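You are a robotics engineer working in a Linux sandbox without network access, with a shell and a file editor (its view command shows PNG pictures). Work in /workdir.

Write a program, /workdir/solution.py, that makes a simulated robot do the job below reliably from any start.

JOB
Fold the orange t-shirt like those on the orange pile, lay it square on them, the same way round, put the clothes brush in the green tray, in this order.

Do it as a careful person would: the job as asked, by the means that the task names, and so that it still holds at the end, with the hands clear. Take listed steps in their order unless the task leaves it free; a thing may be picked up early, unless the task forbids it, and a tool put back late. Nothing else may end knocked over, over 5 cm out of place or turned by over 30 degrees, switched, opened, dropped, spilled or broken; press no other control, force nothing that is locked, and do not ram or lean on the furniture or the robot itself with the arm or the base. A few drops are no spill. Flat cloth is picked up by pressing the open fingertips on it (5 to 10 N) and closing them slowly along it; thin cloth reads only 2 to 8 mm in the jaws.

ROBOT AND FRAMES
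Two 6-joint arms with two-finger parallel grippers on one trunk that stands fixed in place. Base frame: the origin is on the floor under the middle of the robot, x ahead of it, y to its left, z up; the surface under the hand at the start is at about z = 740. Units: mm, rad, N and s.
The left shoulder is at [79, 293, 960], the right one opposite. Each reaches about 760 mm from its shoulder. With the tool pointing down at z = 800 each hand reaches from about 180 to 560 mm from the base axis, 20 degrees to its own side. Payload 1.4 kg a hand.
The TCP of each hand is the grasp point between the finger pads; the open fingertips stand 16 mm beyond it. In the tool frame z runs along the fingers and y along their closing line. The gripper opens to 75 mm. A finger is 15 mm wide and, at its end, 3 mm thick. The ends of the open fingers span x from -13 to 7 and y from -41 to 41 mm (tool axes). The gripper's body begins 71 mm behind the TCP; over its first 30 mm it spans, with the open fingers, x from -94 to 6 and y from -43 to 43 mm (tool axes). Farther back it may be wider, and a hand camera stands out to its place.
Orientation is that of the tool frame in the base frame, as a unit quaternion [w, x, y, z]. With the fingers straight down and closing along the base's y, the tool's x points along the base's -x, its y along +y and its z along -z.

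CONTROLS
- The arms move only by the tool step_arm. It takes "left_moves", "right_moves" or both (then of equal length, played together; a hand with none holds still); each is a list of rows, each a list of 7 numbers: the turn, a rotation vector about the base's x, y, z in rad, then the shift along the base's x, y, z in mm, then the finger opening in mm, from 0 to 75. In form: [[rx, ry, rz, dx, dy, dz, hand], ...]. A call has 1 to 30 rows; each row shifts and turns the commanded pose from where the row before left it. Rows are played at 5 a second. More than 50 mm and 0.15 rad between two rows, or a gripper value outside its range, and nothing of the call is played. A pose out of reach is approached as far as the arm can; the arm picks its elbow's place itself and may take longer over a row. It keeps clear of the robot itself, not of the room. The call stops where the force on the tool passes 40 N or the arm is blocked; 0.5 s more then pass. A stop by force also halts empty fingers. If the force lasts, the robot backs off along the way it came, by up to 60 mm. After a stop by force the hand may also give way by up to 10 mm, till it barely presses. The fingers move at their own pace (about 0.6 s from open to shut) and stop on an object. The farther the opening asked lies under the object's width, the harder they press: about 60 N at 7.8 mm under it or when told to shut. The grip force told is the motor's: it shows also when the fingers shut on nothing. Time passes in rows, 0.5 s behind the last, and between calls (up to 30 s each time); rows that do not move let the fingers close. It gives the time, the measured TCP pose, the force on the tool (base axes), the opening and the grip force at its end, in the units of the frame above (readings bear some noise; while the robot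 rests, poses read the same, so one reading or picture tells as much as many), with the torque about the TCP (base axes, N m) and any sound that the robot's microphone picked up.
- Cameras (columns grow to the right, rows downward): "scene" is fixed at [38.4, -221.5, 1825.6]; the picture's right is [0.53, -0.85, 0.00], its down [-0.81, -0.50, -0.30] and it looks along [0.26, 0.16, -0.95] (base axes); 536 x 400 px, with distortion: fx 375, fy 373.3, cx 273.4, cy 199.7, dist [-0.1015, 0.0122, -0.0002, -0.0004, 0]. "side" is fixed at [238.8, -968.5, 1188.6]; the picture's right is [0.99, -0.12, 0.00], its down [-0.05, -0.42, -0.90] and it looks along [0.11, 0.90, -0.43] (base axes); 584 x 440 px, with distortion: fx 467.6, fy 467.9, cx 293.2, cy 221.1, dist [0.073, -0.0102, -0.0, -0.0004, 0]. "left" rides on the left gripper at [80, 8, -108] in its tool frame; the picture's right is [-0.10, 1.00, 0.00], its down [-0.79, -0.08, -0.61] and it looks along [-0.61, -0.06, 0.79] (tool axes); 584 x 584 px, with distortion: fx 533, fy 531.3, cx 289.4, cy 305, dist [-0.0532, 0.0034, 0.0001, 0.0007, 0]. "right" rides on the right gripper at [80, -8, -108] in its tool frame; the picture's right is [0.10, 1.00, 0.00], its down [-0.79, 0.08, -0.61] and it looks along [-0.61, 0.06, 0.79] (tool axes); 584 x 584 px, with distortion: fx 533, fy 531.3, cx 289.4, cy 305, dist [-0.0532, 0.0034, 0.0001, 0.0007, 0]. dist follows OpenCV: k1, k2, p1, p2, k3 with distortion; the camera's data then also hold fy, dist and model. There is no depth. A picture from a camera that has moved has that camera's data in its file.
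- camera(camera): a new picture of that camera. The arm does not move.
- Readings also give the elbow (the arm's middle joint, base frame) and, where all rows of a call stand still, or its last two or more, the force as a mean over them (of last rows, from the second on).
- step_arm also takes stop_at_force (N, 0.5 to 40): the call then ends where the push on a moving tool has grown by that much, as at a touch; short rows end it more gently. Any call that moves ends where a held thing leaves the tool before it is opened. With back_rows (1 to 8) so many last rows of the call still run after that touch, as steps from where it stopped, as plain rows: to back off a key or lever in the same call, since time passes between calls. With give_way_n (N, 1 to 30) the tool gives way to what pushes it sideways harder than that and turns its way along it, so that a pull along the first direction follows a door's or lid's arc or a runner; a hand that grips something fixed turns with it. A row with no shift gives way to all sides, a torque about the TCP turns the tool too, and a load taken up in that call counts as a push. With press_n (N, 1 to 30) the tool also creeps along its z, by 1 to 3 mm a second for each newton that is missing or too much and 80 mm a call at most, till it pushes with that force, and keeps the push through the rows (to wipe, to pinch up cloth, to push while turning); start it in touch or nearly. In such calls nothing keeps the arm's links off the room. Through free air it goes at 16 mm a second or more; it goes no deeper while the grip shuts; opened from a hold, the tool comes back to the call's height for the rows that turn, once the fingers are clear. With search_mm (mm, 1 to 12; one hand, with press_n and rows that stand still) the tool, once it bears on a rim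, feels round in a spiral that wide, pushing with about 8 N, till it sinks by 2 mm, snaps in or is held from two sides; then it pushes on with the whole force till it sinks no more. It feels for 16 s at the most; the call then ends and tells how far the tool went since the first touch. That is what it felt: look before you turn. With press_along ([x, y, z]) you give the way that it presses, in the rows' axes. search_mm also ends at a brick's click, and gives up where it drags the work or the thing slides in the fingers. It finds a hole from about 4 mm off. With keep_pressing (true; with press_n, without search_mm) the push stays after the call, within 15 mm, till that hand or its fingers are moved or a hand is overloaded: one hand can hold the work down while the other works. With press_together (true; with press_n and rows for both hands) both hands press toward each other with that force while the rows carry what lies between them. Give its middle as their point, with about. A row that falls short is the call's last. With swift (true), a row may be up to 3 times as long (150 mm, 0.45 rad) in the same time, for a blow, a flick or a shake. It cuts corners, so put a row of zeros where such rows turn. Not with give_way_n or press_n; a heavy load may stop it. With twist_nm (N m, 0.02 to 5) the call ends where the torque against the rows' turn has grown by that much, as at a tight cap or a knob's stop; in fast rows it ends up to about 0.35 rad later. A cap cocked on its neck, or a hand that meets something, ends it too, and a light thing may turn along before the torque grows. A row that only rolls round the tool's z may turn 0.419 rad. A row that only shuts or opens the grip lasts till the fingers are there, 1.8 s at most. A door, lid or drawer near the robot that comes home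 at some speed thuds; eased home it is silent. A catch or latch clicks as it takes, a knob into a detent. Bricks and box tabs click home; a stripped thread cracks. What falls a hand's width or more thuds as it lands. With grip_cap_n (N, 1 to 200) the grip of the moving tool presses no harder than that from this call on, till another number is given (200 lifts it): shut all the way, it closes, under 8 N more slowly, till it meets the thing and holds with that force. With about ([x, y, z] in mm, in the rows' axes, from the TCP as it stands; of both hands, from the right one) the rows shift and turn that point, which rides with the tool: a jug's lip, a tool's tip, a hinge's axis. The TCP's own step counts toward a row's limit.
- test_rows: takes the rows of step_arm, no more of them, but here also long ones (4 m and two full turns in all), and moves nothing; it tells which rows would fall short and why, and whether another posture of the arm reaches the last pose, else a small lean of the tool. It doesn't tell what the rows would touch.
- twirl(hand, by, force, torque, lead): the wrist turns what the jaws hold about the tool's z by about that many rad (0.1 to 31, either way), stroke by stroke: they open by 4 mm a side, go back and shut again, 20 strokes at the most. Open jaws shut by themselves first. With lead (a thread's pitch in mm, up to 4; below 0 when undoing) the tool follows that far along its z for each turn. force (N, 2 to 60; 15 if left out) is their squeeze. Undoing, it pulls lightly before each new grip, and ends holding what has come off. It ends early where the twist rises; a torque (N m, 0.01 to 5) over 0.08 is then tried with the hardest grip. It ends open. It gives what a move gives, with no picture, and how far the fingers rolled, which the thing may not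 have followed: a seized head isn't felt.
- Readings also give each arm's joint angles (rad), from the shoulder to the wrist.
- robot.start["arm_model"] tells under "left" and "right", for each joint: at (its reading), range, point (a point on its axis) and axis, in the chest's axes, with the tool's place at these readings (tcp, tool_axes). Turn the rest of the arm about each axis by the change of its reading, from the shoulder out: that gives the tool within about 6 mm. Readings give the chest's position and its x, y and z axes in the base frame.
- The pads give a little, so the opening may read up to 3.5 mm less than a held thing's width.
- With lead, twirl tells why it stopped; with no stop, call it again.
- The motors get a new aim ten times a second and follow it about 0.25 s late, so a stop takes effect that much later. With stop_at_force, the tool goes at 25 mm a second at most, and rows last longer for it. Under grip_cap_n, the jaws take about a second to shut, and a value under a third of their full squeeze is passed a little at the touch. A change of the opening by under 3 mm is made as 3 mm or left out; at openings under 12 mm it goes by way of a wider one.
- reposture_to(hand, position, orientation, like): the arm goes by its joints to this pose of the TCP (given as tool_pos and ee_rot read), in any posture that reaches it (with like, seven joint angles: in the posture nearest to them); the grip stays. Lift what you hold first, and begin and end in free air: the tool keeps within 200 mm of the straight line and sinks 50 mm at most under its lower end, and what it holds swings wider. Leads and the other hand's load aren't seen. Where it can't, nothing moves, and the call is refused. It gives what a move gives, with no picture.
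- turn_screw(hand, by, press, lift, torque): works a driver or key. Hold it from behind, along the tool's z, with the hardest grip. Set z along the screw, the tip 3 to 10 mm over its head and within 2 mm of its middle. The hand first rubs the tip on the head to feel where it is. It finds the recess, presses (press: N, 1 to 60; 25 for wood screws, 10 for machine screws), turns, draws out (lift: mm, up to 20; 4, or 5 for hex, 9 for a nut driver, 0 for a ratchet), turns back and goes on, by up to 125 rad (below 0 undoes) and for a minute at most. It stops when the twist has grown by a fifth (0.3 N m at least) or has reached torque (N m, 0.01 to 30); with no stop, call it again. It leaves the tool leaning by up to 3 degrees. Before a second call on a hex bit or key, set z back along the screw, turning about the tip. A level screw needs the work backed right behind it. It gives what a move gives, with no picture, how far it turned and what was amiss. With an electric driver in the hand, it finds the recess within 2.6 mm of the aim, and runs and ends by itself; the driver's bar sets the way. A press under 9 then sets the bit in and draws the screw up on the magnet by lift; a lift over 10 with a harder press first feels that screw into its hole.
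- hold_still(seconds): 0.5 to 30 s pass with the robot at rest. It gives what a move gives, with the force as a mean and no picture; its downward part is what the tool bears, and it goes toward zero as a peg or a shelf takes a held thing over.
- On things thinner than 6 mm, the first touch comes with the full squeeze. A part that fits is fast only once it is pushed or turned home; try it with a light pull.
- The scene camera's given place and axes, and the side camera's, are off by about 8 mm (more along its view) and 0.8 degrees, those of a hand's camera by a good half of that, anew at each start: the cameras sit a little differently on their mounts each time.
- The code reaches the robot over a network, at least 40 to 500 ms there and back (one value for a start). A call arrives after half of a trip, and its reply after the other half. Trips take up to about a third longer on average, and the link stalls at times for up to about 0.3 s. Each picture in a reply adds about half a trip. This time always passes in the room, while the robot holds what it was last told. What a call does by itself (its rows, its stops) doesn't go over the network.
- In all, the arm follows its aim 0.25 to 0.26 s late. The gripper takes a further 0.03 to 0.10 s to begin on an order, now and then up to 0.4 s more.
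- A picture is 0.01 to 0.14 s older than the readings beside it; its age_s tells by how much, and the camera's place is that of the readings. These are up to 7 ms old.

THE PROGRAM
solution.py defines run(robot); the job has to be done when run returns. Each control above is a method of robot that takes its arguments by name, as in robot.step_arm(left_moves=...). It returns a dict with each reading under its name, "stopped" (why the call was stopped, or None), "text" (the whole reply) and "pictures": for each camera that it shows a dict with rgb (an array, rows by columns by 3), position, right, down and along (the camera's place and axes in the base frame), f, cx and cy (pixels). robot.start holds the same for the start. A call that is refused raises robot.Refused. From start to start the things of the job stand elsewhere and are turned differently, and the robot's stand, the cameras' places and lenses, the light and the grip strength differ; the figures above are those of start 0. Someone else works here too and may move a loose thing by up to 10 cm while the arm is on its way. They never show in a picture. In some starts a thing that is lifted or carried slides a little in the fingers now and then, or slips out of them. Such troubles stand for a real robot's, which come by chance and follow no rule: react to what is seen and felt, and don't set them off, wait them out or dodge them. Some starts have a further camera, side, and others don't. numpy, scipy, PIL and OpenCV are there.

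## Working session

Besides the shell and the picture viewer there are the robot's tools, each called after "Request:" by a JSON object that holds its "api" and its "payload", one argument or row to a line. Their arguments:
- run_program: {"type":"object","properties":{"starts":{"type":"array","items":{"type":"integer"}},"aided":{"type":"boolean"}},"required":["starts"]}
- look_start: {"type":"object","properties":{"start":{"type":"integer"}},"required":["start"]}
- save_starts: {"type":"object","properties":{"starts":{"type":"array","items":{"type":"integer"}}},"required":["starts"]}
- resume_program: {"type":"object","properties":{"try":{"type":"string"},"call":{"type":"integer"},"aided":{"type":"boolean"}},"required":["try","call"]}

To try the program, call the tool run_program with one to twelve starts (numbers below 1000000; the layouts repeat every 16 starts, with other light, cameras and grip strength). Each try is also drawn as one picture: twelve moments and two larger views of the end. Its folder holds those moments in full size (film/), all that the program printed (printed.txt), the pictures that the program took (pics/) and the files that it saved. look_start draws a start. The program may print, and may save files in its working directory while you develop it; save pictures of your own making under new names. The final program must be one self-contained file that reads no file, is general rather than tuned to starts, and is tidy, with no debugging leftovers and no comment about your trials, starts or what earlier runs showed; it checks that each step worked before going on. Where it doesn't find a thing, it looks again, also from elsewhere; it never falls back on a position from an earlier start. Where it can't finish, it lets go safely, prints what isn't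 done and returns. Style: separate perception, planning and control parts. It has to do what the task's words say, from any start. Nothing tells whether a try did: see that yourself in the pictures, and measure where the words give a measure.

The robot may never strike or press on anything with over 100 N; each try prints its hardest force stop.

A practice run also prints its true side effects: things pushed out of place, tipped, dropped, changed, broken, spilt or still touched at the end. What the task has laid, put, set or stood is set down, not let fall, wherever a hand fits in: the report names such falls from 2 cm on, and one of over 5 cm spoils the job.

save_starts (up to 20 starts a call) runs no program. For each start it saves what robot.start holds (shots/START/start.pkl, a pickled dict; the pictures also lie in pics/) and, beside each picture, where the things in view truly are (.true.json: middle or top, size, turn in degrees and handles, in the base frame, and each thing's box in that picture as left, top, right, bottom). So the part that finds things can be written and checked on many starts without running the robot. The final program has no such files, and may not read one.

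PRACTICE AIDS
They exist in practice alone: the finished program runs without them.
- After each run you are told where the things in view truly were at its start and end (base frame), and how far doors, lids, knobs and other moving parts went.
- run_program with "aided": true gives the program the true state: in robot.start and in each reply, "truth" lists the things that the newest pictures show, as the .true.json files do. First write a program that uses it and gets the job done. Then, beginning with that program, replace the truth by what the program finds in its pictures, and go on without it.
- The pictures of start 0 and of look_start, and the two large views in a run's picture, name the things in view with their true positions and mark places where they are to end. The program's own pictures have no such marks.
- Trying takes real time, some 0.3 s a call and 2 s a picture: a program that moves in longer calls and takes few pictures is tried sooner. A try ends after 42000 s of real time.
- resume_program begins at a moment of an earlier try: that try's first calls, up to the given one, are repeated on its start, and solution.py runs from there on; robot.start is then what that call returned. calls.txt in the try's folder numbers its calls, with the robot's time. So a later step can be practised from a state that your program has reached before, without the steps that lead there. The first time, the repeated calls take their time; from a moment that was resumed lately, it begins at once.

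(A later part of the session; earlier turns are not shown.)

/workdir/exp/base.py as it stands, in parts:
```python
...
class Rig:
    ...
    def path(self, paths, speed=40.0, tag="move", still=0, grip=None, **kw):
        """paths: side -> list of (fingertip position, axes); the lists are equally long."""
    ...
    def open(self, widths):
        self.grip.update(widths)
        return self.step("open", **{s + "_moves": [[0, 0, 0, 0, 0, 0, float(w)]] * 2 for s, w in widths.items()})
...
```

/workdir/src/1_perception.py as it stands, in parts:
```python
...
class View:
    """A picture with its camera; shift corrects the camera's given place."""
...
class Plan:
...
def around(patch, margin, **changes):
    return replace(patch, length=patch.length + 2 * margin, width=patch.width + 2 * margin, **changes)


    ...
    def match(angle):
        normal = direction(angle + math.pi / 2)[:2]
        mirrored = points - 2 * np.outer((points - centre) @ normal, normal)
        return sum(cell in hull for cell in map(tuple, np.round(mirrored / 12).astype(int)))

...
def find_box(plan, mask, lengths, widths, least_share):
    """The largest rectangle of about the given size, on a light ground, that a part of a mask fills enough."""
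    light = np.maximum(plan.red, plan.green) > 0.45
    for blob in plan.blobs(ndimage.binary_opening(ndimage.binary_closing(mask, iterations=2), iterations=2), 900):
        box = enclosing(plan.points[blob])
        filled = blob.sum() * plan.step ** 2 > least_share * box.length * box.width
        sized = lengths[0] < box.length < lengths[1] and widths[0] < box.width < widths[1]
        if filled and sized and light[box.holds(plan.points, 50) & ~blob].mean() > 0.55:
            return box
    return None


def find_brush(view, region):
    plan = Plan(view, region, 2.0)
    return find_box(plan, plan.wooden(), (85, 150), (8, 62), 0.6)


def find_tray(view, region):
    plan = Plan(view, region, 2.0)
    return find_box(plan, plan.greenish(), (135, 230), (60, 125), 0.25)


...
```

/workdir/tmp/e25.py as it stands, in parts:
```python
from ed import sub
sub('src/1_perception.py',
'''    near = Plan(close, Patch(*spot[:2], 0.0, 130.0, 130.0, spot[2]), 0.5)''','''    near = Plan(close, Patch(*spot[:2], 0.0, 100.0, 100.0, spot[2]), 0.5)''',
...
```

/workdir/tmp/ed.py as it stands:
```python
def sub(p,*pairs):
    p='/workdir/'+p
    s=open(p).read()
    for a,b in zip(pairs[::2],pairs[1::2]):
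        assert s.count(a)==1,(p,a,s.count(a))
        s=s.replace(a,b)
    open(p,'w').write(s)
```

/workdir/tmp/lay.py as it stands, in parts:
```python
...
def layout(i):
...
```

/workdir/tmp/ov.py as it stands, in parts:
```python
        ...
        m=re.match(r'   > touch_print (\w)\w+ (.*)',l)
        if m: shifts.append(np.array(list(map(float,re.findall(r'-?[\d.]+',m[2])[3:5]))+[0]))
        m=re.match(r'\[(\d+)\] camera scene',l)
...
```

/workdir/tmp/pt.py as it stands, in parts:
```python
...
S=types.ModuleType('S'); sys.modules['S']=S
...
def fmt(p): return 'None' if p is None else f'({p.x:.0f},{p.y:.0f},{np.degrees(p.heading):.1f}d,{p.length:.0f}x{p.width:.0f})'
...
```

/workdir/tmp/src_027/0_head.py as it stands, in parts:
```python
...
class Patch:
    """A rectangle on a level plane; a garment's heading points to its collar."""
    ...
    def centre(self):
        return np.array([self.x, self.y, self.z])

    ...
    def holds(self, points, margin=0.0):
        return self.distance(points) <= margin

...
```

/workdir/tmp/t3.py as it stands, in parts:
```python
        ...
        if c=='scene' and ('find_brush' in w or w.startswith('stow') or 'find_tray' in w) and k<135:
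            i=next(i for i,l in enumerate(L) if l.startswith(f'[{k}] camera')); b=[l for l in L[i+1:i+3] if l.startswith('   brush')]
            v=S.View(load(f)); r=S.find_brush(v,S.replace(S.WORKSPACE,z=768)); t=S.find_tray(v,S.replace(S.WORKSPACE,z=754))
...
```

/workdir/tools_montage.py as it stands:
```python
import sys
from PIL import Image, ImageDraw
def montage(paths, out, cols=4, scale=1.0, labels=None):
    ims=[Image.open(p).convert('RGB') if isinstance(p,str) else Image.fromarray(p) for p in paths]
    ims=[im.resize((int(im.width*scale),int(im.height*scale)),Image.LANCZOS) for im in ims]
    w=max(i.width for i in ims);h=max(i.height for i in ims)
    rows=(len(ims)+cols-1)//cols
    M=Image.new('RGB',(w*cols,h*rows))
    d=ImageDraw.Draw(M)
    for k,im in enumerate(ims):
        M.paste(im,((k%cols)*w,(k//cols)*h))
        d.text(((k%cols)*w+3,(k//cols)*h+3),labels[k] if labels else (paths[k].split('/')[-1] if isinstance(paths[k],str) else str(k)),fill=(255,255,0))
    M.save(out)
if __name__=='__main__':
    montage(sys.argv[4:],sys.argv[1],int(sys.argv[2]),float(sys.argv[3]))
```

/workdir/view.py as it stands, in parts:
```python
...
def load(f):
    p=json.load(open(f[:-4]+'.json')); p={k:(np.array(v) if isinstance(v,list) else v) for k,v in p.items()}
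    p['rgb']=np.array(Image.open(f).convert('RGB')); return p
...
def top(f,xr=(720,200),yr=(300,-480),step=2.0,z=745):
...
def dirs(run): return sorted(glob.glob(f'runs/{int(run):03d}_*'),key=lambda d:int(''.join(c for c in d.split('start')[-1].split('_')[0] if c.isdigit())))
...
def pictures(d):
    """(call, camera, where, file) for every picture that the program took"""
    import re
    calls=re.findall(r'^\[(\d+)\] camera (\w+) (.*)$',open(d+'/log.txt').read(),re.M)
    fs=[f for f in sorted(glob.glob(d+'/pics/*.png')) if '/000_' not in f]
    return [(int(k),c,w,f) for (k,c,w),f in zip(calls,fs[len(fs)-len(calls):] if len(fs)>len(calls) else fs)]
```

```bash
cd /workdir && ls runs/029_start121 && cat runs/029_start121/printed.txt | head; grep -n "pinch<take<lay\|smooth_out\|unload<lay\|grip<smooth\|unload<smooth\|travel<approach<take<lay" runs/029_start131/log.txt runs/029_start147/log.txt runs/029_start115/log.txt| cut -c1-250; sed -n 55,75p runs/029_start131/calls.txt | cut -c1-200
```

```text
calls.txt
film
film.png
log.txt
pics
printed.txt
solution.py
runs/029_start131/log.txt:85:[52] grip<smooth_out<take<fold_under<fold_sides<s t=128.1 cpu=0.0 | r6 [552  23 753] [80 26 -6] F=[7 1 9] w=56.6
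runs/029_start131/log.txt:86:[53] unload<smooth_out<take<fold_under<fold_sides t=129.3 cpu=0.0 | r2 [538  15 765] [81 23 -3] F=[-1 -1 -2] w=56.8
runs/029_start131/log.txt:118:[73] hang<travel<approach<take<lay_on_pile<inspec t=185.0 cpu=0.2 | l28 [541 198 780] [-113   25   -1] F=[-8  0  1] w=75.0 | r28 [482 105 779] [61 34  2] F=[-6 -6  0] w=74.5
runs/029_start131/log.txt:123:[75] hang<pinch<take<lay_on_pile<inspect<stack_sh t=186.8 cpu=0.1 | l1 [543 195 751] [-113   26   -2] F=[ 4 -1  1] w=75.0 | r1 [484 105 755] [61 34  1] F=[-1 -2  3] w=74.5
runs/029_start131/log.txt:124:[76] pinch<take<lay_on_pile<inspect<stack_shirt t=198.6 cpu=0.0 | l19 [537 194 744] [-112   29   -3] F=[ 3  0 16] w=6.8 | r19 [503 111 752] [60 38 -2] F=[-3 -5 17] w=3.1
runs/029_start131/log.txt:125:[77] grip<smooth_out<take<lay_on_pile<inspect<sta t=201.0 cpu=0.0 | r6 [514 107 758] [59 39 -5] F=[ 8 -1  8] w=74.2
runs/029_start131/log.txt:126:[78] hang<unload<smooth_out<take<lay_on_pile<insp t=202.3 cpu=0.0 | r2 [485 100 763] [61 34  0] F=[ 6  6 -3] w=74.9
runs/029_start131/log.txt:127:[79] hang<pinch<take<lay_on_pile<inspect<stack_sh t=203.3 cpu=0.0 | r1 [480 106 757] [61 34 -1] F=[-1 -1  2] w=74.9
runs/029_start131/log.txt:128:[80] pinch<take<lay_on_pile<inspect<stack_shirt t=208.0 cpu=0.0 | r19 [466 111 750] [62 34  3] F=[-6 -1 18] w=0.0
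runs/029_start131/log.txt:129:[81] grip<smooth_out<take<lay_on_pile<inspect<sta t=210.4 cpu=0.0 | r6 [494 101 757] [60 35 -4] F=[ 4 -3  9] w=74.1
runs/029_start131/log.txt:130:[82] hang<unload<smooth_out<take<lay_on_pile<insp t=211.7 cpu=0.0 | r2 [480 101 769] [61 34 -2] F=[ 4  3 -4] w=74.5
runs/029_start131/log.txt:131:[83] hang<pinch<take<lay_on_pile<inspect<stack_sh t=212.7 cpu=0.0 | r1 [483 106 756] [61 34  2] F=[-7 -5  2] w=74.5
runs/029_start131/log.txt:132:[84] pinch<take<lay_on_pile<inspect<stack_shirt t=224.6 cpu=0.0 | r19 [482 110 750] [61 36  3] F=[-2 -3 18] w=5.7
runs/029_start131/log.txt:133:[85] hang<unload<lay_on_pile<inspect<stack_shirt t=226.6 cpu=0.0 STOP=stopped in row 2 (right hand): the held thing left the tool; the commanded pose is now the | l2 [542 195 754] [-113   28   -2] F=[ 0  0 -1] w=6.5 | r2
runs/029_start147/log.txt:62:[38] grip<smooth_out<take<fold_under<fold_sides<s t=86.9 cpu=0.0 | l6 [519 369 738] [-97  -2   3] F=[ 1 -2  9] w=56.9
runs/029_start147/log.txt:63:[39] unload<smooth_out<take<fold_under<fold_sides t=87.9 cpu=0.0 | l2 [503 367 755] [-96  -1   0] F=[ 4  1 -2] w=57.1
runs/029_start147/log.txt:116:[71] hang<travel<approach<take<lay_on_pile<inspec t=182.4 cpu=0.2 | l28 [545 199 778] [-112   22   -2] F=[-5  0  1] w=74.5 | r28 [487 103 781] [62 34  0] F=[1 1 2] w=74.5
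runs/029_start147/log.txt:121:[73] hang<pinch<take<lay_on_pile<inspect<stack_sh t=183.9 cpu=0.1 | l1 [545 197 751] [-112   23   -3] F=[-9  1  1] w=74.5 | r1 [486 105 755] [63 34 -1] F=[3 0 9] w=74.5
runs/029_start147/log.txt:122:[74] pinch<take<lay_on_pile<inspect<stack_shirt t=186.9 cpu=0.0 STOP=stopped in row 10 (left hand): the held thing left the tool; the commanded pose is now the | l19 [539 198 746] [-111   25   -4] F=[ 5 -1  5] w=33.8 | r
runs/029_start147/log.txt:123:[75] pinch<take<lay_on_pile<inspect<stack_shirt t=194.6 cpu=0.0 | l10 [545 197 743] [-111   25   -4] F=[ 0 -1 16] w=7.0 | r10 [504 112 753] [63 41 -4] F=[-1 -1 16] w=3.8
runs/029_start147/log.txt:124:[76] grip<smooth_out<take<lay_on_pile<inspect<sta t=196.8 cpu=0.0 | r6 [519 107 759] [61 41 -7] F=[ 4 -6  8] w=74.2
runs/029_start147/log.txt:125:[77] hang<unload<smooth_out<take<lay_on_pile<insp t=197.8 cpu=0.0 | r2 [486  98 760] [63 36 -2] F=[ 2  2 -2] w=75.0
runs/029_start147/log.txt:126:[78] hang<unload<smooth_out<take<lay_on_pile<insp t=199.3 cpu=0.0 | r4 [514 108 784] [61 41 -6] F=[ 6  5 -1] w=75.0
runs/029_start147/log.txt:127:[79] hang<pinch<take<lay_on_pile<inspect<stack_sh t=200.3 cpu=0.0 | r2 [492 107 758] [63 35 -4] F=[-6 -6  3] w=74.8
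runs/029_start147/log.txt:128:[80] pinch<take<lay_on_pile<inspect<stack_shirt t=204.8 cpu=0.0 | r19 [466 116 751] [65 35  2] F=[-12  -6  18] w=0.0
runs/029_start147/log.txt:129:[81] grip<smooth_out<take<lay_on_pile<inspect<sta t=207.2 cpu=0.0 | r6 [494 107 757] [62 36 -5] F=[-3 -6  7] w=74.5
runs/029_start147/log.txt:130:[82] hang<unload<smooth_out<take<lay_on_pile<insp t=208.3 cpu=0.0 | r2 [488 103 770] [63 34 -4] F=[ 0  0 -3] w=74.7
runs/029_start147/log.txt:131:[83] hang<pinch<take<lay_on_pile<inspect<stack_sh t=209.3 cpu=0.0 | r2 [489 105 757] [63 34  2] F=[-7 -5  1] w=74.7
runs/029_start147/log.txt:132:[84] pinch<take<lay_on_pile<inspect<stack_shirt t=214.8 cpu=0.0 | r19 [492 108 750] [63 36  3] F=[-2 -4 20] w=0.0
runs/029_start147/log.txt:133:[85] grip<smooth_out<take<lay_on_pile<inspect<sta t=217.4 cpu=0.0 | r6 [514 101 755] [61 37 -2] F=[ 2 -6  9] w=74.1
runs/029_start147/log.txt:134:[86] hang<unload<smooth_out<take<lay_on_pile<insp t=218.7 cpu=0.0 | r2 [487 100 766] [63 34  3] F=[ 8  5 -3] w=74.5
runs/029_start147/log.txt:135:[87] hang<pinch<take<lay_on_pile<inspect<stack_sh t=219.5 cpu=0.0 | r1 [486 104 755] [63 34  3] F=[-5 -4  2] w=74.5
runs/029_start147/log.txt:136:[88] pinch<take<lay_on_pile<inspect<stack_shirt t=223.9 cpu=0.0 | r19 [491 108 750] [62 36  3] F=[-7 -8 19] w=0.9
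runs/029_start147/log.txt:137:[89] grip<smooth_out<take<lay_on_pile<inspect<sta t=226.2 cpu=0.0 | r6 [513 101 756] [61 37 -2] F=[ 2 -6  9] w=74.4
runs/029_start147/log.txt:138:[90] hang<unload<smooth_out<take<lay_on_pile<insp t=227.2 cpu=0.0 | r2 [485 101 764] [63 34  3] F=[-4 -2 -1] w=74.8
runs/029_start115/log.txt:114:[69] hang<travel<approach<take<lay_on_pile<inspec t=169.3 cpu=0.1 | l28 [537 196 778] [-113   25   -2] F=[-3  0  2] w=75.0 | r28 [491 105 780] [64 33  1] F=[-4 -3  1] w=74.8
runs/029_start115/log.txt:119:[71] hang<pinch<take<lay_on_pile<inspect<stack_sh t=170.6 cpu=0.1 | l1 [540 193 752] [-114   26   -3] F=[-1 -1  1] w=75.0 | r1 [488 107 756] [65 35  1] F=[4 0 7] w=74.5
runs/029_start115/log.txt:120:[72] pinch<take<lay_on_pile<inspect<stack_shirt t=180.0 cpu=0.0 | l19 [536 192 744] [-113   27   -4] F=[-5  2 16] w=7.5 | r19 [494 119 753] [66 39  1] F=[-2 -2 17] w=7.2
runs/029_start115/log.txt:121:[73] hang<unload<lay_on_pile<inspect<stack_shirt t=181.0 cpu=0.0 | l2 [539 194 754] [-113   27   -3] F=[ 2  0 -2] w=7.2 | r2 [489 108 759] [65 36  1] F=[ 4  4 -1] w=7.0
55 135.2 s step_arm
56 136.5 s step_arm
57 139.9 s step_arm
58 144.3 s step_arm
59 145.8 s step_arm
60 147.3 s step_arm
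61 152.4 s step_arm
62 152.7 s camera
63 158.6 s step_arm
64 158.9 s camera
65 160.3 s step_arm
66 162.5 s step_arm
67 164.0 s step_arm
68 170.4 s step_arm
69 171.9 s step_arm
70 176.9 s step_arm
71 177.3 s camera
72 177.8 s camera
73 185.0 s step_arm
74 185.3 s camera
75 186.8 s step_arm
```

```bash
cd /workdir && ls runs/029_start131/film runs/029_start147/film; ls runs/029_start131/pics | tail -8; python3 - <<'E'
from tools_montage import montage
import glob
from view import *
ims=[];lab=[]
for s in (115,131,147):
    P=pictures(f'runs/029_start{s}')
    for k,c,w,f in P:
        if 'lay_on_pile' in w and c=='scene' and len([l for l in lab if l.startswith(str(s))])<2:
            ims.append(top(f,(800,250),(400,-300),1.5)); lab.append(f'{s} {k}')
montage(ims,'tmp/a.png',4,1,lab)
E
```

```text
runs/029_start131/film:
00_0s.png
01_14s.png
02_27s.png
03_48s.png
04_65s.png
05_87s.png
06_104s.png
07_119s.png
08_144s.png
09_170s.png
10_185s.png
11_236s.png

runs/029_start147/film:
00_0s.png
01_4s.png
02_23s.png
03_42s.png
04_73s.png
05_85s.png
06_112s.png
07_119s.png
08_152s.png
09_176s.png
10_207s.png
11_235s.png
092_scene.json
092_scene.png
093_scene.json
093_scene.png
095_scene.json
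095_scene.png
113_side.json
113_side.png
```

View /workdir/tmp/a.png

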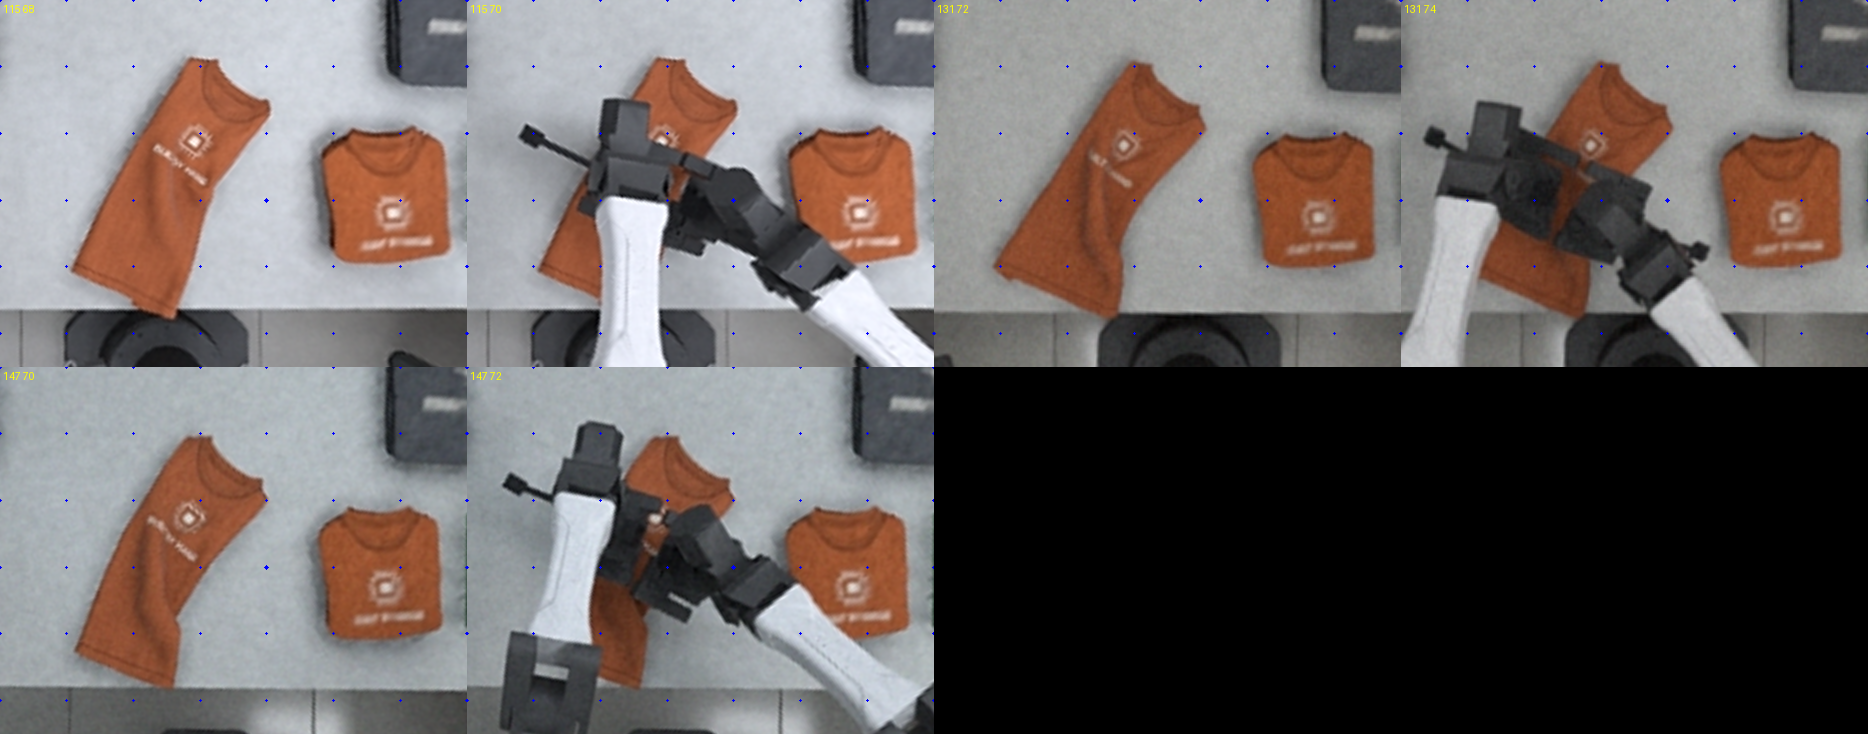

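```bash
cd /workdir && cat > tmp/ss.py <<'E'
"""strips before and after the slide"""
import sys; sys.path.insert(0,'.')
from tools_montage import montage
from view import *
ims=[];lab=[]
for a in sys.argv[1:]:
    run,_,only=a.partition(':')
    for d in dirs(run):
        n=d.split('start')[-1]
        if only and n not in only.split(','): continue
        P=[p for p in pictures(d) if p[1]=='scene']
        b=[p for p in P if 'find_garment<fold_under' in p[2]]
        c=[p for p in P if p[2].startswith('find_pile<lay_on')] or [p for p in P if 'find_garment<slide' in p[2]][1:]
        if not b or not c: continue
        sys.path.insert(0,'tmp')
        from lay import layout
        x,y,_=layout(int(n)%16)['orange shop t-shirt']['centre']
        for p in (b[-1],c[0]):
            ims.append(top(p[3],(x+230,x-270),(y+250,y-300),1.9)); lab.append(f'{run} {n} L{int(n)%16}')
montage(ims,'tmp/a.png',6,1,lab)
E
python3 tmp/ss.py 029 027:99,115,119 025:83,99
```

```text
(no output)
```

View /workdir/tmp/a.png

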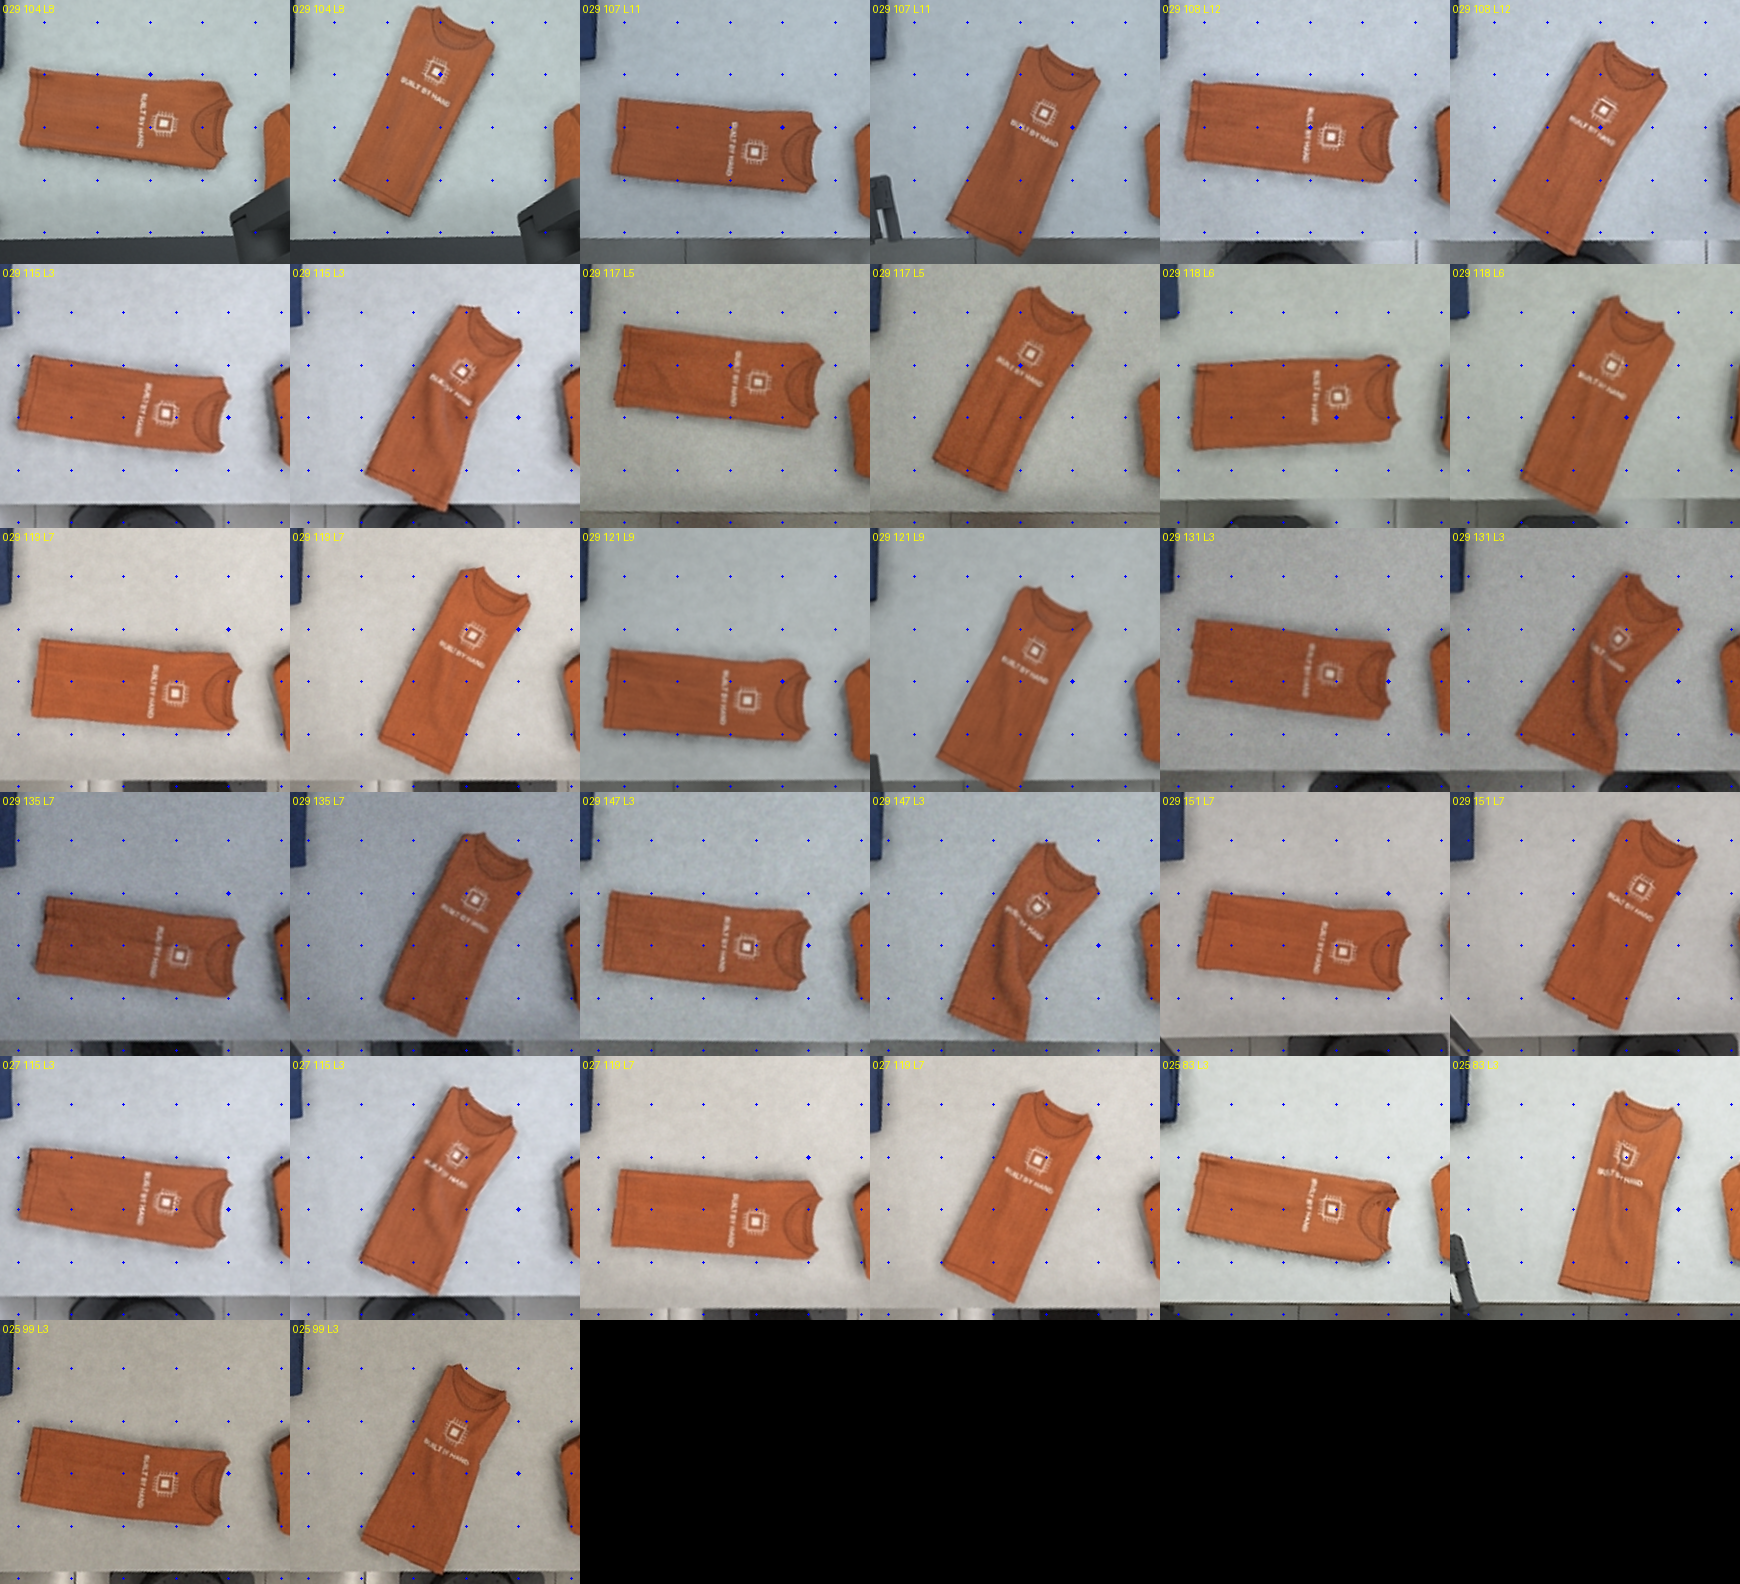

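```bash
cd /workdir && cat > tmp/sl2.py <<'E'
import sys,re,numpy as np
sys.path.insert(0,'.')
from view import dirs
for a in sys.argv[1:]:
    run,_,only=a.partition(':')
    for d in dirs(run):
        n=d.split('start')[-1]
        if only and n not in only.split(','): continue
        L=open(d+'/log.txt').read().split('\n')
        i0=max(i for i,l in enumerate(L) if 'find_garment<fold_under' in l)
        print('==',run,n,int(n)%16)
        for l in L[i0:]:
            if 'lay_on_pile' in l: break
            if '> find shirt' in l: print('   ',l.strip())
            m=re.match(r'\[(\d+)\] (\w+)<(\w+)',l)
            if m and ('slide' in l) and m[2] in('slide','grip','rise'):
                H=re.findall(r'\| \w(\d+) \[([-\d ]+)\] \[([-\d ]+)\] F=\[([-\d ]+)\]',l)
                if len(H)==2:
                    p=[np.array(h[1].split(),float) for h in H]
                    print('   ',m[1],m[2],H[0][0],' | '.join(','.join(h[1].split())+' a'+','.join(h[2].split())+' F'+','.join(h[3].split()) for h in H),f'd{np.linalg.norm((p[0]-p[1])[:2]):.0f}')
E
python3 tmp/sl2.py 029:115,131,147,121,118,119,104
```

```text
== 029 104 8
    > find shirt (417,29,742 -95.7d 386x148)
    > find shirt (417,29,742 -95.7d 384x148)
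    > find shirt (417,29,742 -95.7d 384x148)
    182 slide 1 434,163,748 a-96,10,0 F1,0,1 | 408,-41,748 a-3,10,0 F-4,-4,5 d206
    183 grip 7 434,163,746 a-96,10,0 F-4,2,7 | 408,-41,747 a-3,10,0 F0,0,6 d206
    184 grip 3 434,163,746 a-96,10,0 F-4,3,7 | 408,-41,747 a-3,10,0 F0,0,6 d206
    185 slide 23 300,82,744 a-21,3,0 F-1,3,5 | 504,-2,749 a71,14,-1 F-2,0,6 d221
    186 rise 3 301,81,811 a-21,3,0 F-1,0,-2 | 512,4,813 a72,18,-3 F-2,-2,-2 d225
    > find shirt (433,28,742 -25.2d 379x149)
== 029 115 3
    > find shirt (510,209,742 -97.4d 389x144)
    60 slide 1 534,350,748 a-97,10,-4 F-2,0,2 | 501,137,757 a4,33,8 F-7,-6,10 d216
    61 grip 7 534,350,741 a-97,10,-4 F-4,0,5 | 501,137,759 a4,33,8 F-6,-6,6 d216
    62 grip 3 533,350,741 a-97,10,-4 F-4,0,7 | 501,137,759 a4,33,8 F-6,-6,8 d215
    63 slide 30 371,194,740 a-21,11,-2 F4,2,8 | 572,115,759 a79,43,-12 F0,3,7 d216
    64 rise 3 363,188,806 a-21,10,-4 F0,0,-2 | 567,103,813 a79,41,-12 F-3,-3,-1 d221
    > find shirt (513,149,742 -25.8d 379x159)
== 029 118 6
    > find shirt (501,87,742 -87.6d 392x162)
    65 slide 1 500,239,747 a-88,10,-4 F-6,0,2 | 503,1,748 a-1,13,1 F-5,-4,2 d238
    66 grip 7 501,239,743 a-88,10,-4 F-5,-1,6 | 503,2,743 a-1,13,2 F-1,-1,6 d237
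    67 grip 3 501,239,743 a-88,10,-4 F-5,0,6 | 503,2,743 a-1,13,1 F2,2,7 d237
    68 slide 24 361,125,743 a-21,11,-2 F1,3,7 | 574,23,740 a66,30,-4 F-1,0,5 d236
    69 rise 3 356,120,809 a-20,10,-3 F1,0,-3 | 573,20,802 a66,31,-5 F9,5,-1 d239
    > find shirt (497,62,742 -24.8d 391x163)
== 029 119 7
    > find shirt (408,174,742 -94.6d 386x146)
    60 slide 1 422,324,748 a-95,10,-5 F-4,-1,1 | 402,90,748 a7,10,1 F3,4,2 d235
    61 grip 7 422,324,743 a-95,10,-5 F-3,0,7 | 402,90,746 a7,10,1 F0,0,8 d235
    62 grip 3 422,324,743 a-95,10,-5 F-2,0,6 | 402,90,746 a7,10,2 F3,3,8 d235
    63 slide 23 303,186,743 a-21,4,-2 F-1,4,8 | 512,85,744 a81,28,-3 F0,2,6 d232
    64 rise 3 299,178,810 a-21,3,-4 F0,1,-2 | 515,81,806 a81,30,-5 F3,2,-2 d237
    > find shirt (445,121,742 -26.0d 378x147)
== 029 121 9
    > find shirt (481,135,742 -94.2d 384x148)
    60 slide 1 495,280,749 a-94,10,-3 F-2,1,3 | 476,56,750 a0,16,2 F5,4,4 d225
    61 grip 7 495,280,744 a-94,10,-3 F-1,1,7 | 476,56,750 a0,16,2 F4,3,7 d225
    62 grip 3 495,280,744 a-94,10,-3 F-4,0,7 | 476,55,749 a0,16,2 F5,3,6 d226
    63 slide 23 362,151,744 a-21,11,-1 F-2,4,6 | 572,64,749 a74,35,-7 F-9,-4,6 d227
    64 rise 3 360,148,811 a-21,10,-2 F3,-1,-2 | 571,59,810 a74,36,-8 F8,6,-2 d229
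    > find shirt (495,99,742 -24.9d 377x156)
== 029 131 3
    > find shirt (515,194,742 -97.8d 382x146)
    65 slide 1 542,335,747 a-98,10,-4 F-9,-1,0 | 501,119,756 a2,29,7 F-8,-6,11 d220
    66 grip 7 541,335,741 a-98,10,-4 F-4,0,6 | 501,119,757 a2,30,7 F-2,0,6 d220
    67 grip 3 541,335,741 a-98,10,-4 F-3,1,7 | 501,119,757 a2,30,7 F-4,-4,7 d220
    68 slide 28 375,193,740 a-21,11,-2 F4,4,6 | 572,110,758 a78,43,-11 F0,1,8 d214
    69 rise 3 371,190,806 a-20,11,-3 F2,-1,-2 | 570,102,813 a78,41,-11 F-3,-3,-2 d218
    > find shirt (513,150,742 -29.4d 375x161)
== 029 147 3
    > find shirt (510,199,742 -96.4d 382x150)
    63 slide 1 538,340,749 a-96,10,-5 F-2,0,2 | 498,124,756 a3,31,6 F-6,-7,9 d220
    64 grip 7 537,340,742 a-96,10,-5 F-2,0,7 | 498,124,757 a3,31,6 F-4,-3,7 d219
    65 grip 3 537,340,742 a-96,10,-5 F-1,0,7 | 498,124,757 a3,31,6 F-3,-3,7 d219
    66 slide 28 382,204,741 a-21,11,-2 F3,3,8 | 575,117,759 a78,44,-14 F-6,-3,7 d212
    67 rise 3 369,198,807 a-20,10,-5 F1,0,-2 | 568,109,813 a78,42,-13 F-3,-2,-1 d218
    > find shirt (516,151,742 -27.5d 371x136)
```

```bash
cd /workdir; grep -n "^   >" runs/029_start147/log.txt | cut -c1-160 | head -40; grep -n "^\[5[6-9]\]\|^\[6[0-3]\]" runs/029_start147/log.txt | cut -c1-200; ls shots | tr '\n' ' '; grep -l resume exp/*.py
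```

```text
5:   > find shirt with its pile (566,188,742 -178.5d 390x298) (489,-170,742 0.0d 192x180)
9:   > find shirt with its pile (566,188,742 -178.5d 390x298) (489,-170,742 0.0d 192x180)
13:   > find pile (486,-166,780 4.8d 184x161)
23:   > touch_print right [ 461.7 -167.3  775.7] [4. 2. 0.]
28:   > disturbed  False
39:   > find shirt (541,191,742 -95.8d 384x296)
46:   > touch_print left [532.3 117.7 742.4] [8. 4. 0.]
53:   > touch_print right [532.7 121.8 757.2] [-3.  0.  0.]
59:   > disturbed  False
75:   > find shirt (543,200,742 -88.4d 384x206)
79:   > find shirt (481,201,742 -97.4d 384x296)
84:   > disturbed  False
96:   > find shirt (510,199,742 -96.4d 382x150)
101:   > disturbed  False
111:   > find shirt (516,151,742 -27.5d 371x136)
115:   > find pile (496,-165,773 4.2d 185x165)
120:   > disturbed  False
89:[56] haul<fold_under<fold_sides<stack_shirt t=138.2 cpu=0.0 | l18 [596 357 746] [-99 -10   1] F=[4 0 0] w=2.9 | r18 [553  21 760] [81 29 -4] F=[-10  -5   2] w=3.4
90:[57] grip<fold_under<fold_sides<stack_shirt t=144.0 cpu=0.0 | l2 [597 358 745] [-100  -10    1] F=[2 0 0] w=29.8 | r2 [553  19 757] [81 29 -4] F=[2 2 0] w=30.4
91:[58] rise<fold_under<fold_sides<stack_shirt t=145.4 cpu=0.0 | l3 [597 358 812] [-100  -10    2] F=[ 9 -1 -1] w=29.8 | r3 [554  19 826] [81 31 -5] F=[8 5 0] w=30.4
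92:[59] travel<find_garment<fold_under<fold_sides<st t=151.5 cpu=0.0 | l27 [231 419 963] [35  5  1] F=[2 1 0] w=29.8 | r27 [ 263 -334  962] [-10   5   0] F=[2 0 0] w=30.4
93:[60] camera scene find_garment<fold_under<fold_sides<stack_shi
97:[61] travel<approach<slide<stack_shirt t=158.8 cpu=0.4 | l28 [532 340 775] [-96  10  -2] F=[0 0 2] w=74.5 | r28 [495 121 775] [ 3 30  7] F=[-7 -6  1] w=0.0
98:[62] camera scene disturbed<approach<slide<stack_shirt
102:[63] slide<slide<stack_shirt t=160.1 cpu=0.2 | l1 [538 340 749] [-96  10  -5] F=[-2  0  2] w=74.5 | r1 [498 124 756] [ 3 31  6] F=[-6 -7  9] w=0.0
0 1 10 100 101 102 104 105 106 11 110 111 112 115 119 12 120 128 13 136 14 144 15 152 16 160 168 176 184 2 24 3 32 4 40 48 5 56 6 64 7 72 8 80 88 9 96 98 
```

```bash
cd /workdir && grep -h "> find brush" runs/02[2-9]_*/log.txt | sed 's/.* \([0-9]*\)x\([0-9]*\))/\1 \2/' | python3 -c "
import sys,numpy as np
a=np.array([l.split() for l in sys.stdin if l.split()[0].isdigit()],float)
print(len(a),np.percentile(a,[0,1,5,50,95,99,100],axis=0).T)
print(sorted(map(tuple,a),key=lambda t:-t[1])[:8], sorted(map(tuple,a))[:8], sorted(map(tuple,a))[-8:])"
cat tmp/hv.py | head -40; cat tmp/pt.py; cat tmp/ed.py
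```

```text
183 [[ 94.   112.   113.1  117.   126.   145.18 146.  ]
 [ 16.    16.82  31.1   38.    41.    43.    52.  ]]
[(np.float64(130.0), np.float64(52.0)), (np.float64(117.0), np.float64(43.0)), (np.float64(116.0), np.float64(43.0)), (np.float64(118.0), np.float64(42.0)), (np.float64(119.0), np.float64(42.0)), (np.float64(116.0), np.float64(42.0)), (np.float64(118.0), np.float64(42.0)), (np.float64(117.0), np.float64(41.0))] [(np.float64(94.0), np.float64(41.0)), (np.float64(112.0), np.float64(16.0)), (np.float64(112.0), np.float64(34.0)), (np.float64(112.0), np.float64(34.0)), (np.float64(112.0), np.float64(36.0)), (np.float64(112.0), np.float64(36.0)), (np.float64(112.0), np.float64(38.0)), (np.float64(113.0), np.float64(37.0))] [(np.float64(130.0), np.float64(52.0)), (np.float64(135.0), np.float64(26.0)), (np.float64(139.0), np.float64(27.0)), (np.float64(144.0), np.float64(30.0)), (np.float64(145.0), np.float64(31.0)), (np.float64(145.0), np.float64(31.0)), (np.float64(146.0), np.float64(31.0)), (np.float64(146.0), np.float64(32.0))]
import sys,numpy as np,cv2
sys.path.insert(0,'.');sys.path.insert(0,'tmp')
from view import *
ims=[];lab=[]
for d in dirs(sys.argv[1]):
    n=d.split('start')[-1]
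    if n not in sys.argv[2].split(','): continue
    for k,c,w,f in pictures(d):
        if c=='right' and 'brush' in w: ims.append(cv2.resize(load(f)['rgb'],(290,290))); lab.append(f'{n} {k}')
montage(ims,'tmp/a.png',6,1,lab)
import sys,glob,pickle,numpy as np,time
sys.path.insert(0,'.');sys.path.insert(0,'tmp')
from lay import layout
from view import load,dirs
import types
S=types.ModuleType('S'); sys.modules['S']=S
exec(compile('\n'.join(open(f).read() for f in sorted(glob.glob('src/*.py'))),'src','exec'),S.__dict__)
def fmt(p): return 'None' if p is None else f'({p.x:.0f},{p.y:.0f},{np.degrees(p.heading):.1f}d,{p.length:.0f}x{p.width:.0f})'
def num(d): return int(''.join(c for c in d.split('start')[-1].split('_')[0] if c.isdigit()))
def sub(p,*pairs):
    p='/workdir/'+p
    s=open(p).read()
    for a,b in zip(pairs[::2],pairs[1::2]):
        assert s.count(a)==1,(p,a,s.count(a))
        s=s.replace(a,b)
    open(p,'w').write(s)
```

```bash
cd /workdir && python3 - <<'E'
from view import *
from tools_montage import montage
P=[p for p in pictures('runs/029_start151') if 'brush' in p[2]]
for p in P: print(p)
ims=[top(p[3],(900,100),(800,-900),3.0,768) for p in P if p[1]=='scene'][:3]
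ims+=[np.array(Image.open(p[3]).convert('RGB'))[::2,::2] for p in P if p[1]=='right'][:1]
montage(ims,'tmp/a.png',2,1,['']*len(ims))
E
```

```text
(89, 'scene', 'find_brush<stow_brush', 'runs/029_start151/pics/109_scene.png')
(91, 'left', 'hand_view<take_brush<carry_brush<stow_brush', 'runs/029_start151/pics/111_left.png')
(93, 'left', 'hand_view<take_brush<carry_brush<stow_brush', 'runs/029_start151/pics/113_left.png')
(104, 'scene', 'find_brush<stow_brush', 'runs/029_start151/pics/126_scene.png')
(106, 'scene', 'find_tray<stow_brush', 'runs/029_start151/pics/128_scene.png')
(108, 'right', 'hand_view<take_brush<carry_brush<stow_brush', 'runs/029_start151/pics/130_right.png')
(109, 'scene', 'disturbed<take_brush<carry_brush<stow_brush', 'runs/029_start151/pics/131_scene.png')
(115, 'scene', 'find_brush<stow_brush', 'runs/029_start151/pics/137_scene.png')
(116, 'scene', 'find_tray<stow_brush', 'runs/029_start151/pics/138_scene.png')
(118, 'right', 'hand_view<take_brush<carry_brush<stow_brush', 'runs/029_start151/pics/140_right.png')
(123, 'scene', 'disturbed<carry_brush<stow_brush', 'runs/029_start151/pics/146_scene.png')
(124, 'right', 'hand_view<carry_brush<stow_brush', 'runs/029_start151/pics/147_right.png')
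(131, 'scene', 'find_brush<stow_brush', 'runs/029_start151/pics/154_scene.png')
(132, 'scene', 'find_tray<stow_brush', 'runs/029_start151/pics/155_scene.png')
```

View /workdir/tmp/a.png

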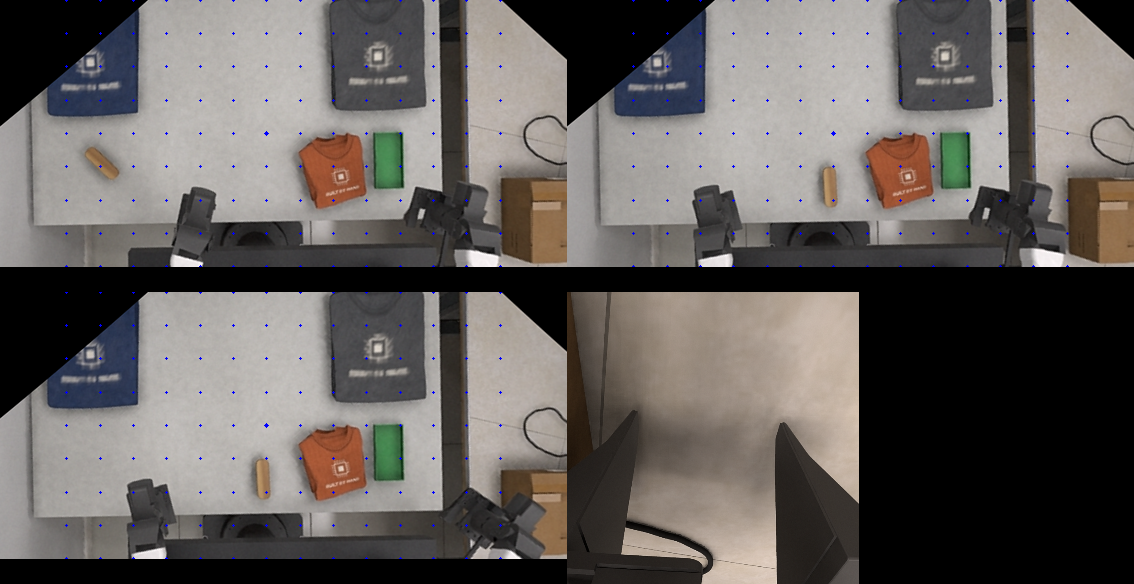

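```bash
cd /workdir/tmp && python3 - <<'E'
from ed import sub
sub('src/1_perception.py',
'''    """The largest rectangle of about the given size, on a light ground, that a part of a mask fills enough."""
    light = np.maximum(plan.red, plan.green) > 0.45
''','''    """A rectangle of about the given size, wholly in view on a light ground, that a part of a mask fills enough."""
    light = np.maximum(plan.red, plan.green) > 0.45
    in_view = ndimage.binary_erosion(plan.seen, iterations=4)
''',
'''        if filled and sized and light[box.holds(plan.points, 50) & ~blob].mean() > 0.55:''',
'''        if filled and sized and in_view[blob].all() and light[box.holds(plan.points, 50) & ~blob].mean() > 0.55:''')
E
cd /workdir && cat > tmp/bc.py <<'E'
import sys,re
sys.path.insert(0,'tmp')
from pt import *
from view import pictures
from dataclasses import replace
ok=bad=0; sok=0; tok=0
for run in sys.argv[1:]:
  for d in dirs(run):
    L=open(d+'/log.txt').read().split('\n')
    for k,c,w,f in pictures(d):
        i=next(j for j,l in enumerate(L) if l.startswith(f'[{k}] camera'))
        b=next((l for l in L[i+1:i+4] if l.startswith('   brush')),None)
        if 'hand_view<take_brush' in w:
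            prev=next(l for l in reversed(L[:i]) if '> find brush' in l)
            v=list(map(float,re.findall(r'-?[\d.]+',prev)))
            P=S.Patch(v[0],v[1],np.radians(v[3]),v[4],v[5],v[2])
            r=S.find_brush(S.View(load(f)),S.around(P,130))
            if r is None: bad+=1; print(d,k,c,'NONE',prev,b)
            else: ok+=1
        elif w.startswith('find_brush') and b:
            r=S.find_brush(S.View(load(f)),replace(S.WORKSPACE,z=768))
            t=np.array(list(map(float,re.findall(r'-?[\d.]+',b))))
            if r is None or np.linalg.norm(r.centre[:2]-t[:2])>30: print(d,k,'scene',fmt(r),b, 'next:',L[i+3][:50])
            else: sok+=1
        elif w.startswith('find_tray'):
            r=S.find_tray(S.View(load(f)),replace(S.WORKSPACE,z=754))
            if r is None: print(d,k,'tray none','next:',L[i+3][:50])
            else: tok+=1
print(ok,bad,sok,tok)
E
python3 tmp/bc.py 024 025 027 029
```

```text
runs/024_start67 101 left NONE    > find brush (474,564,768 51.3d 121x37)    brush [480.0, 567.0, 755.0] -38.0 0
runs/024_start68 109 right NONE    > find brush (443,-3,768 -1.8d 114x36)    brush [442.0, 3.0, 755.0] -92.0 0
runs/024_start79 121 scene (385,-507,1.4d,114x37)    brush [405.0, -532.0, 759.0] -90.0 0 next:    > find brush (405,-532,768 0.0d 114x36)
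runs/025_start83 89 left NONE    > find brush (476,568,768 51.8d 123x38)    brush [480.0, 567.0, 755.0] -38.0 0
runs/025_start84 94 scene (407,342,85.6d,117x41)    brush [419.0, 388.0, 755.0] -3.0 0 next:    > find brush (418,381,768 86.4d 119x41)
runs/025_start84 103 scene (411,329,85.2d,92x40)    brush [424.0, 388.0, 755.0] -5.0 0 next:    > find brush (423,368,768 84.8d 94x41)
runs/025_start84 118 scene (426,-39,-1.9d,117x37)    brush [439.0, 4.0, 755.0] -91.0 0 next:    > find brush (437,1,768 0.0d 118x38)
runs/025_start84 136 scene (487,-595,-2.3d,119x39)    brush [498.0, -545.0, 759.0] -92.0 0 next:    > find brush (498,-557,768 -3.6d 121x40)
runs/025_start85 97 scene None    brush [359.0, 479.0, 755.0] -60.0 0 next: [98] travel<find_brush<stow_brush t=229.0 cpu=0.1 
runs/025_start87 93 left NONE    > find brush (415,520,768 45.0d 115x37)    brush [413.0, 521.0, 755.0] 136.0 0
runs/025_start99 98 left NONE    > find brush (477,568,768 51.7d 119x42)    brush [480.0, 567.0, 755.0] -38.0 0
runs/025_start99 106 left NONE    > find brush (476,501,768 50.5d 119x41)    brush [479.0, 499.0, 755.0] -40.0 0
runs/025_start103 88 left NONE    > find brush (415,520,768 45.0d 122x38)    brush [413.0, 521.0, 755.0] 136.0 0
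runs/027_start101 88 left NONE    > find brush (415,438,768 27.3d 122x41)    brush [415.0, 429.0, 755.0] -62.0 0
runs/027_start101 105 right NONE    > find brush (340,3,768 0.0d 116x38)    brush [296.0, -37.0, 755.0] -92.0 0
runs/027_start102 108 right NONE    > find brush (431,-4,768 1.5d 118x38)    brush [392.0, -43.0, 755.0] 92.0 0
runs/027_start115 93 left NONE    > find brush (475,572,768 52.1d 118x38)    brush [480.0, 567.0, 755.0] -38.0 0
runs/027_start115 111 right NONE    > find brush (449,61,768 0.0d 114x38)    brush [453.0, 55.0, 755.0] -88.0 0
runs/029_start115 90 left NONE    > find brush (477,576,768 51.3d 118x38)    brush [480.0, 567.0, 755.0] -38.0 0
runs/029_start118 134 scene (531,-467,5.9d,116x42)    brush [505.0, -443.0, 759.0] 96.0 0 next:    > find brush (503,-459,768 5.5d 116x43)
runs/029_start151 108 right NONE    > find brush (297,-720,768 0.0d 130x52)    brush [333.0, 37.0, 755.0] 92.0 0
runs/029_start151 131 scene (422,-372,0.0d,116x40)    brush [408.0, -345.0, 759.0] 89.0 0 next:    > find brush (418,-350,768 0.0d 116x40)
111 14 139 96
```

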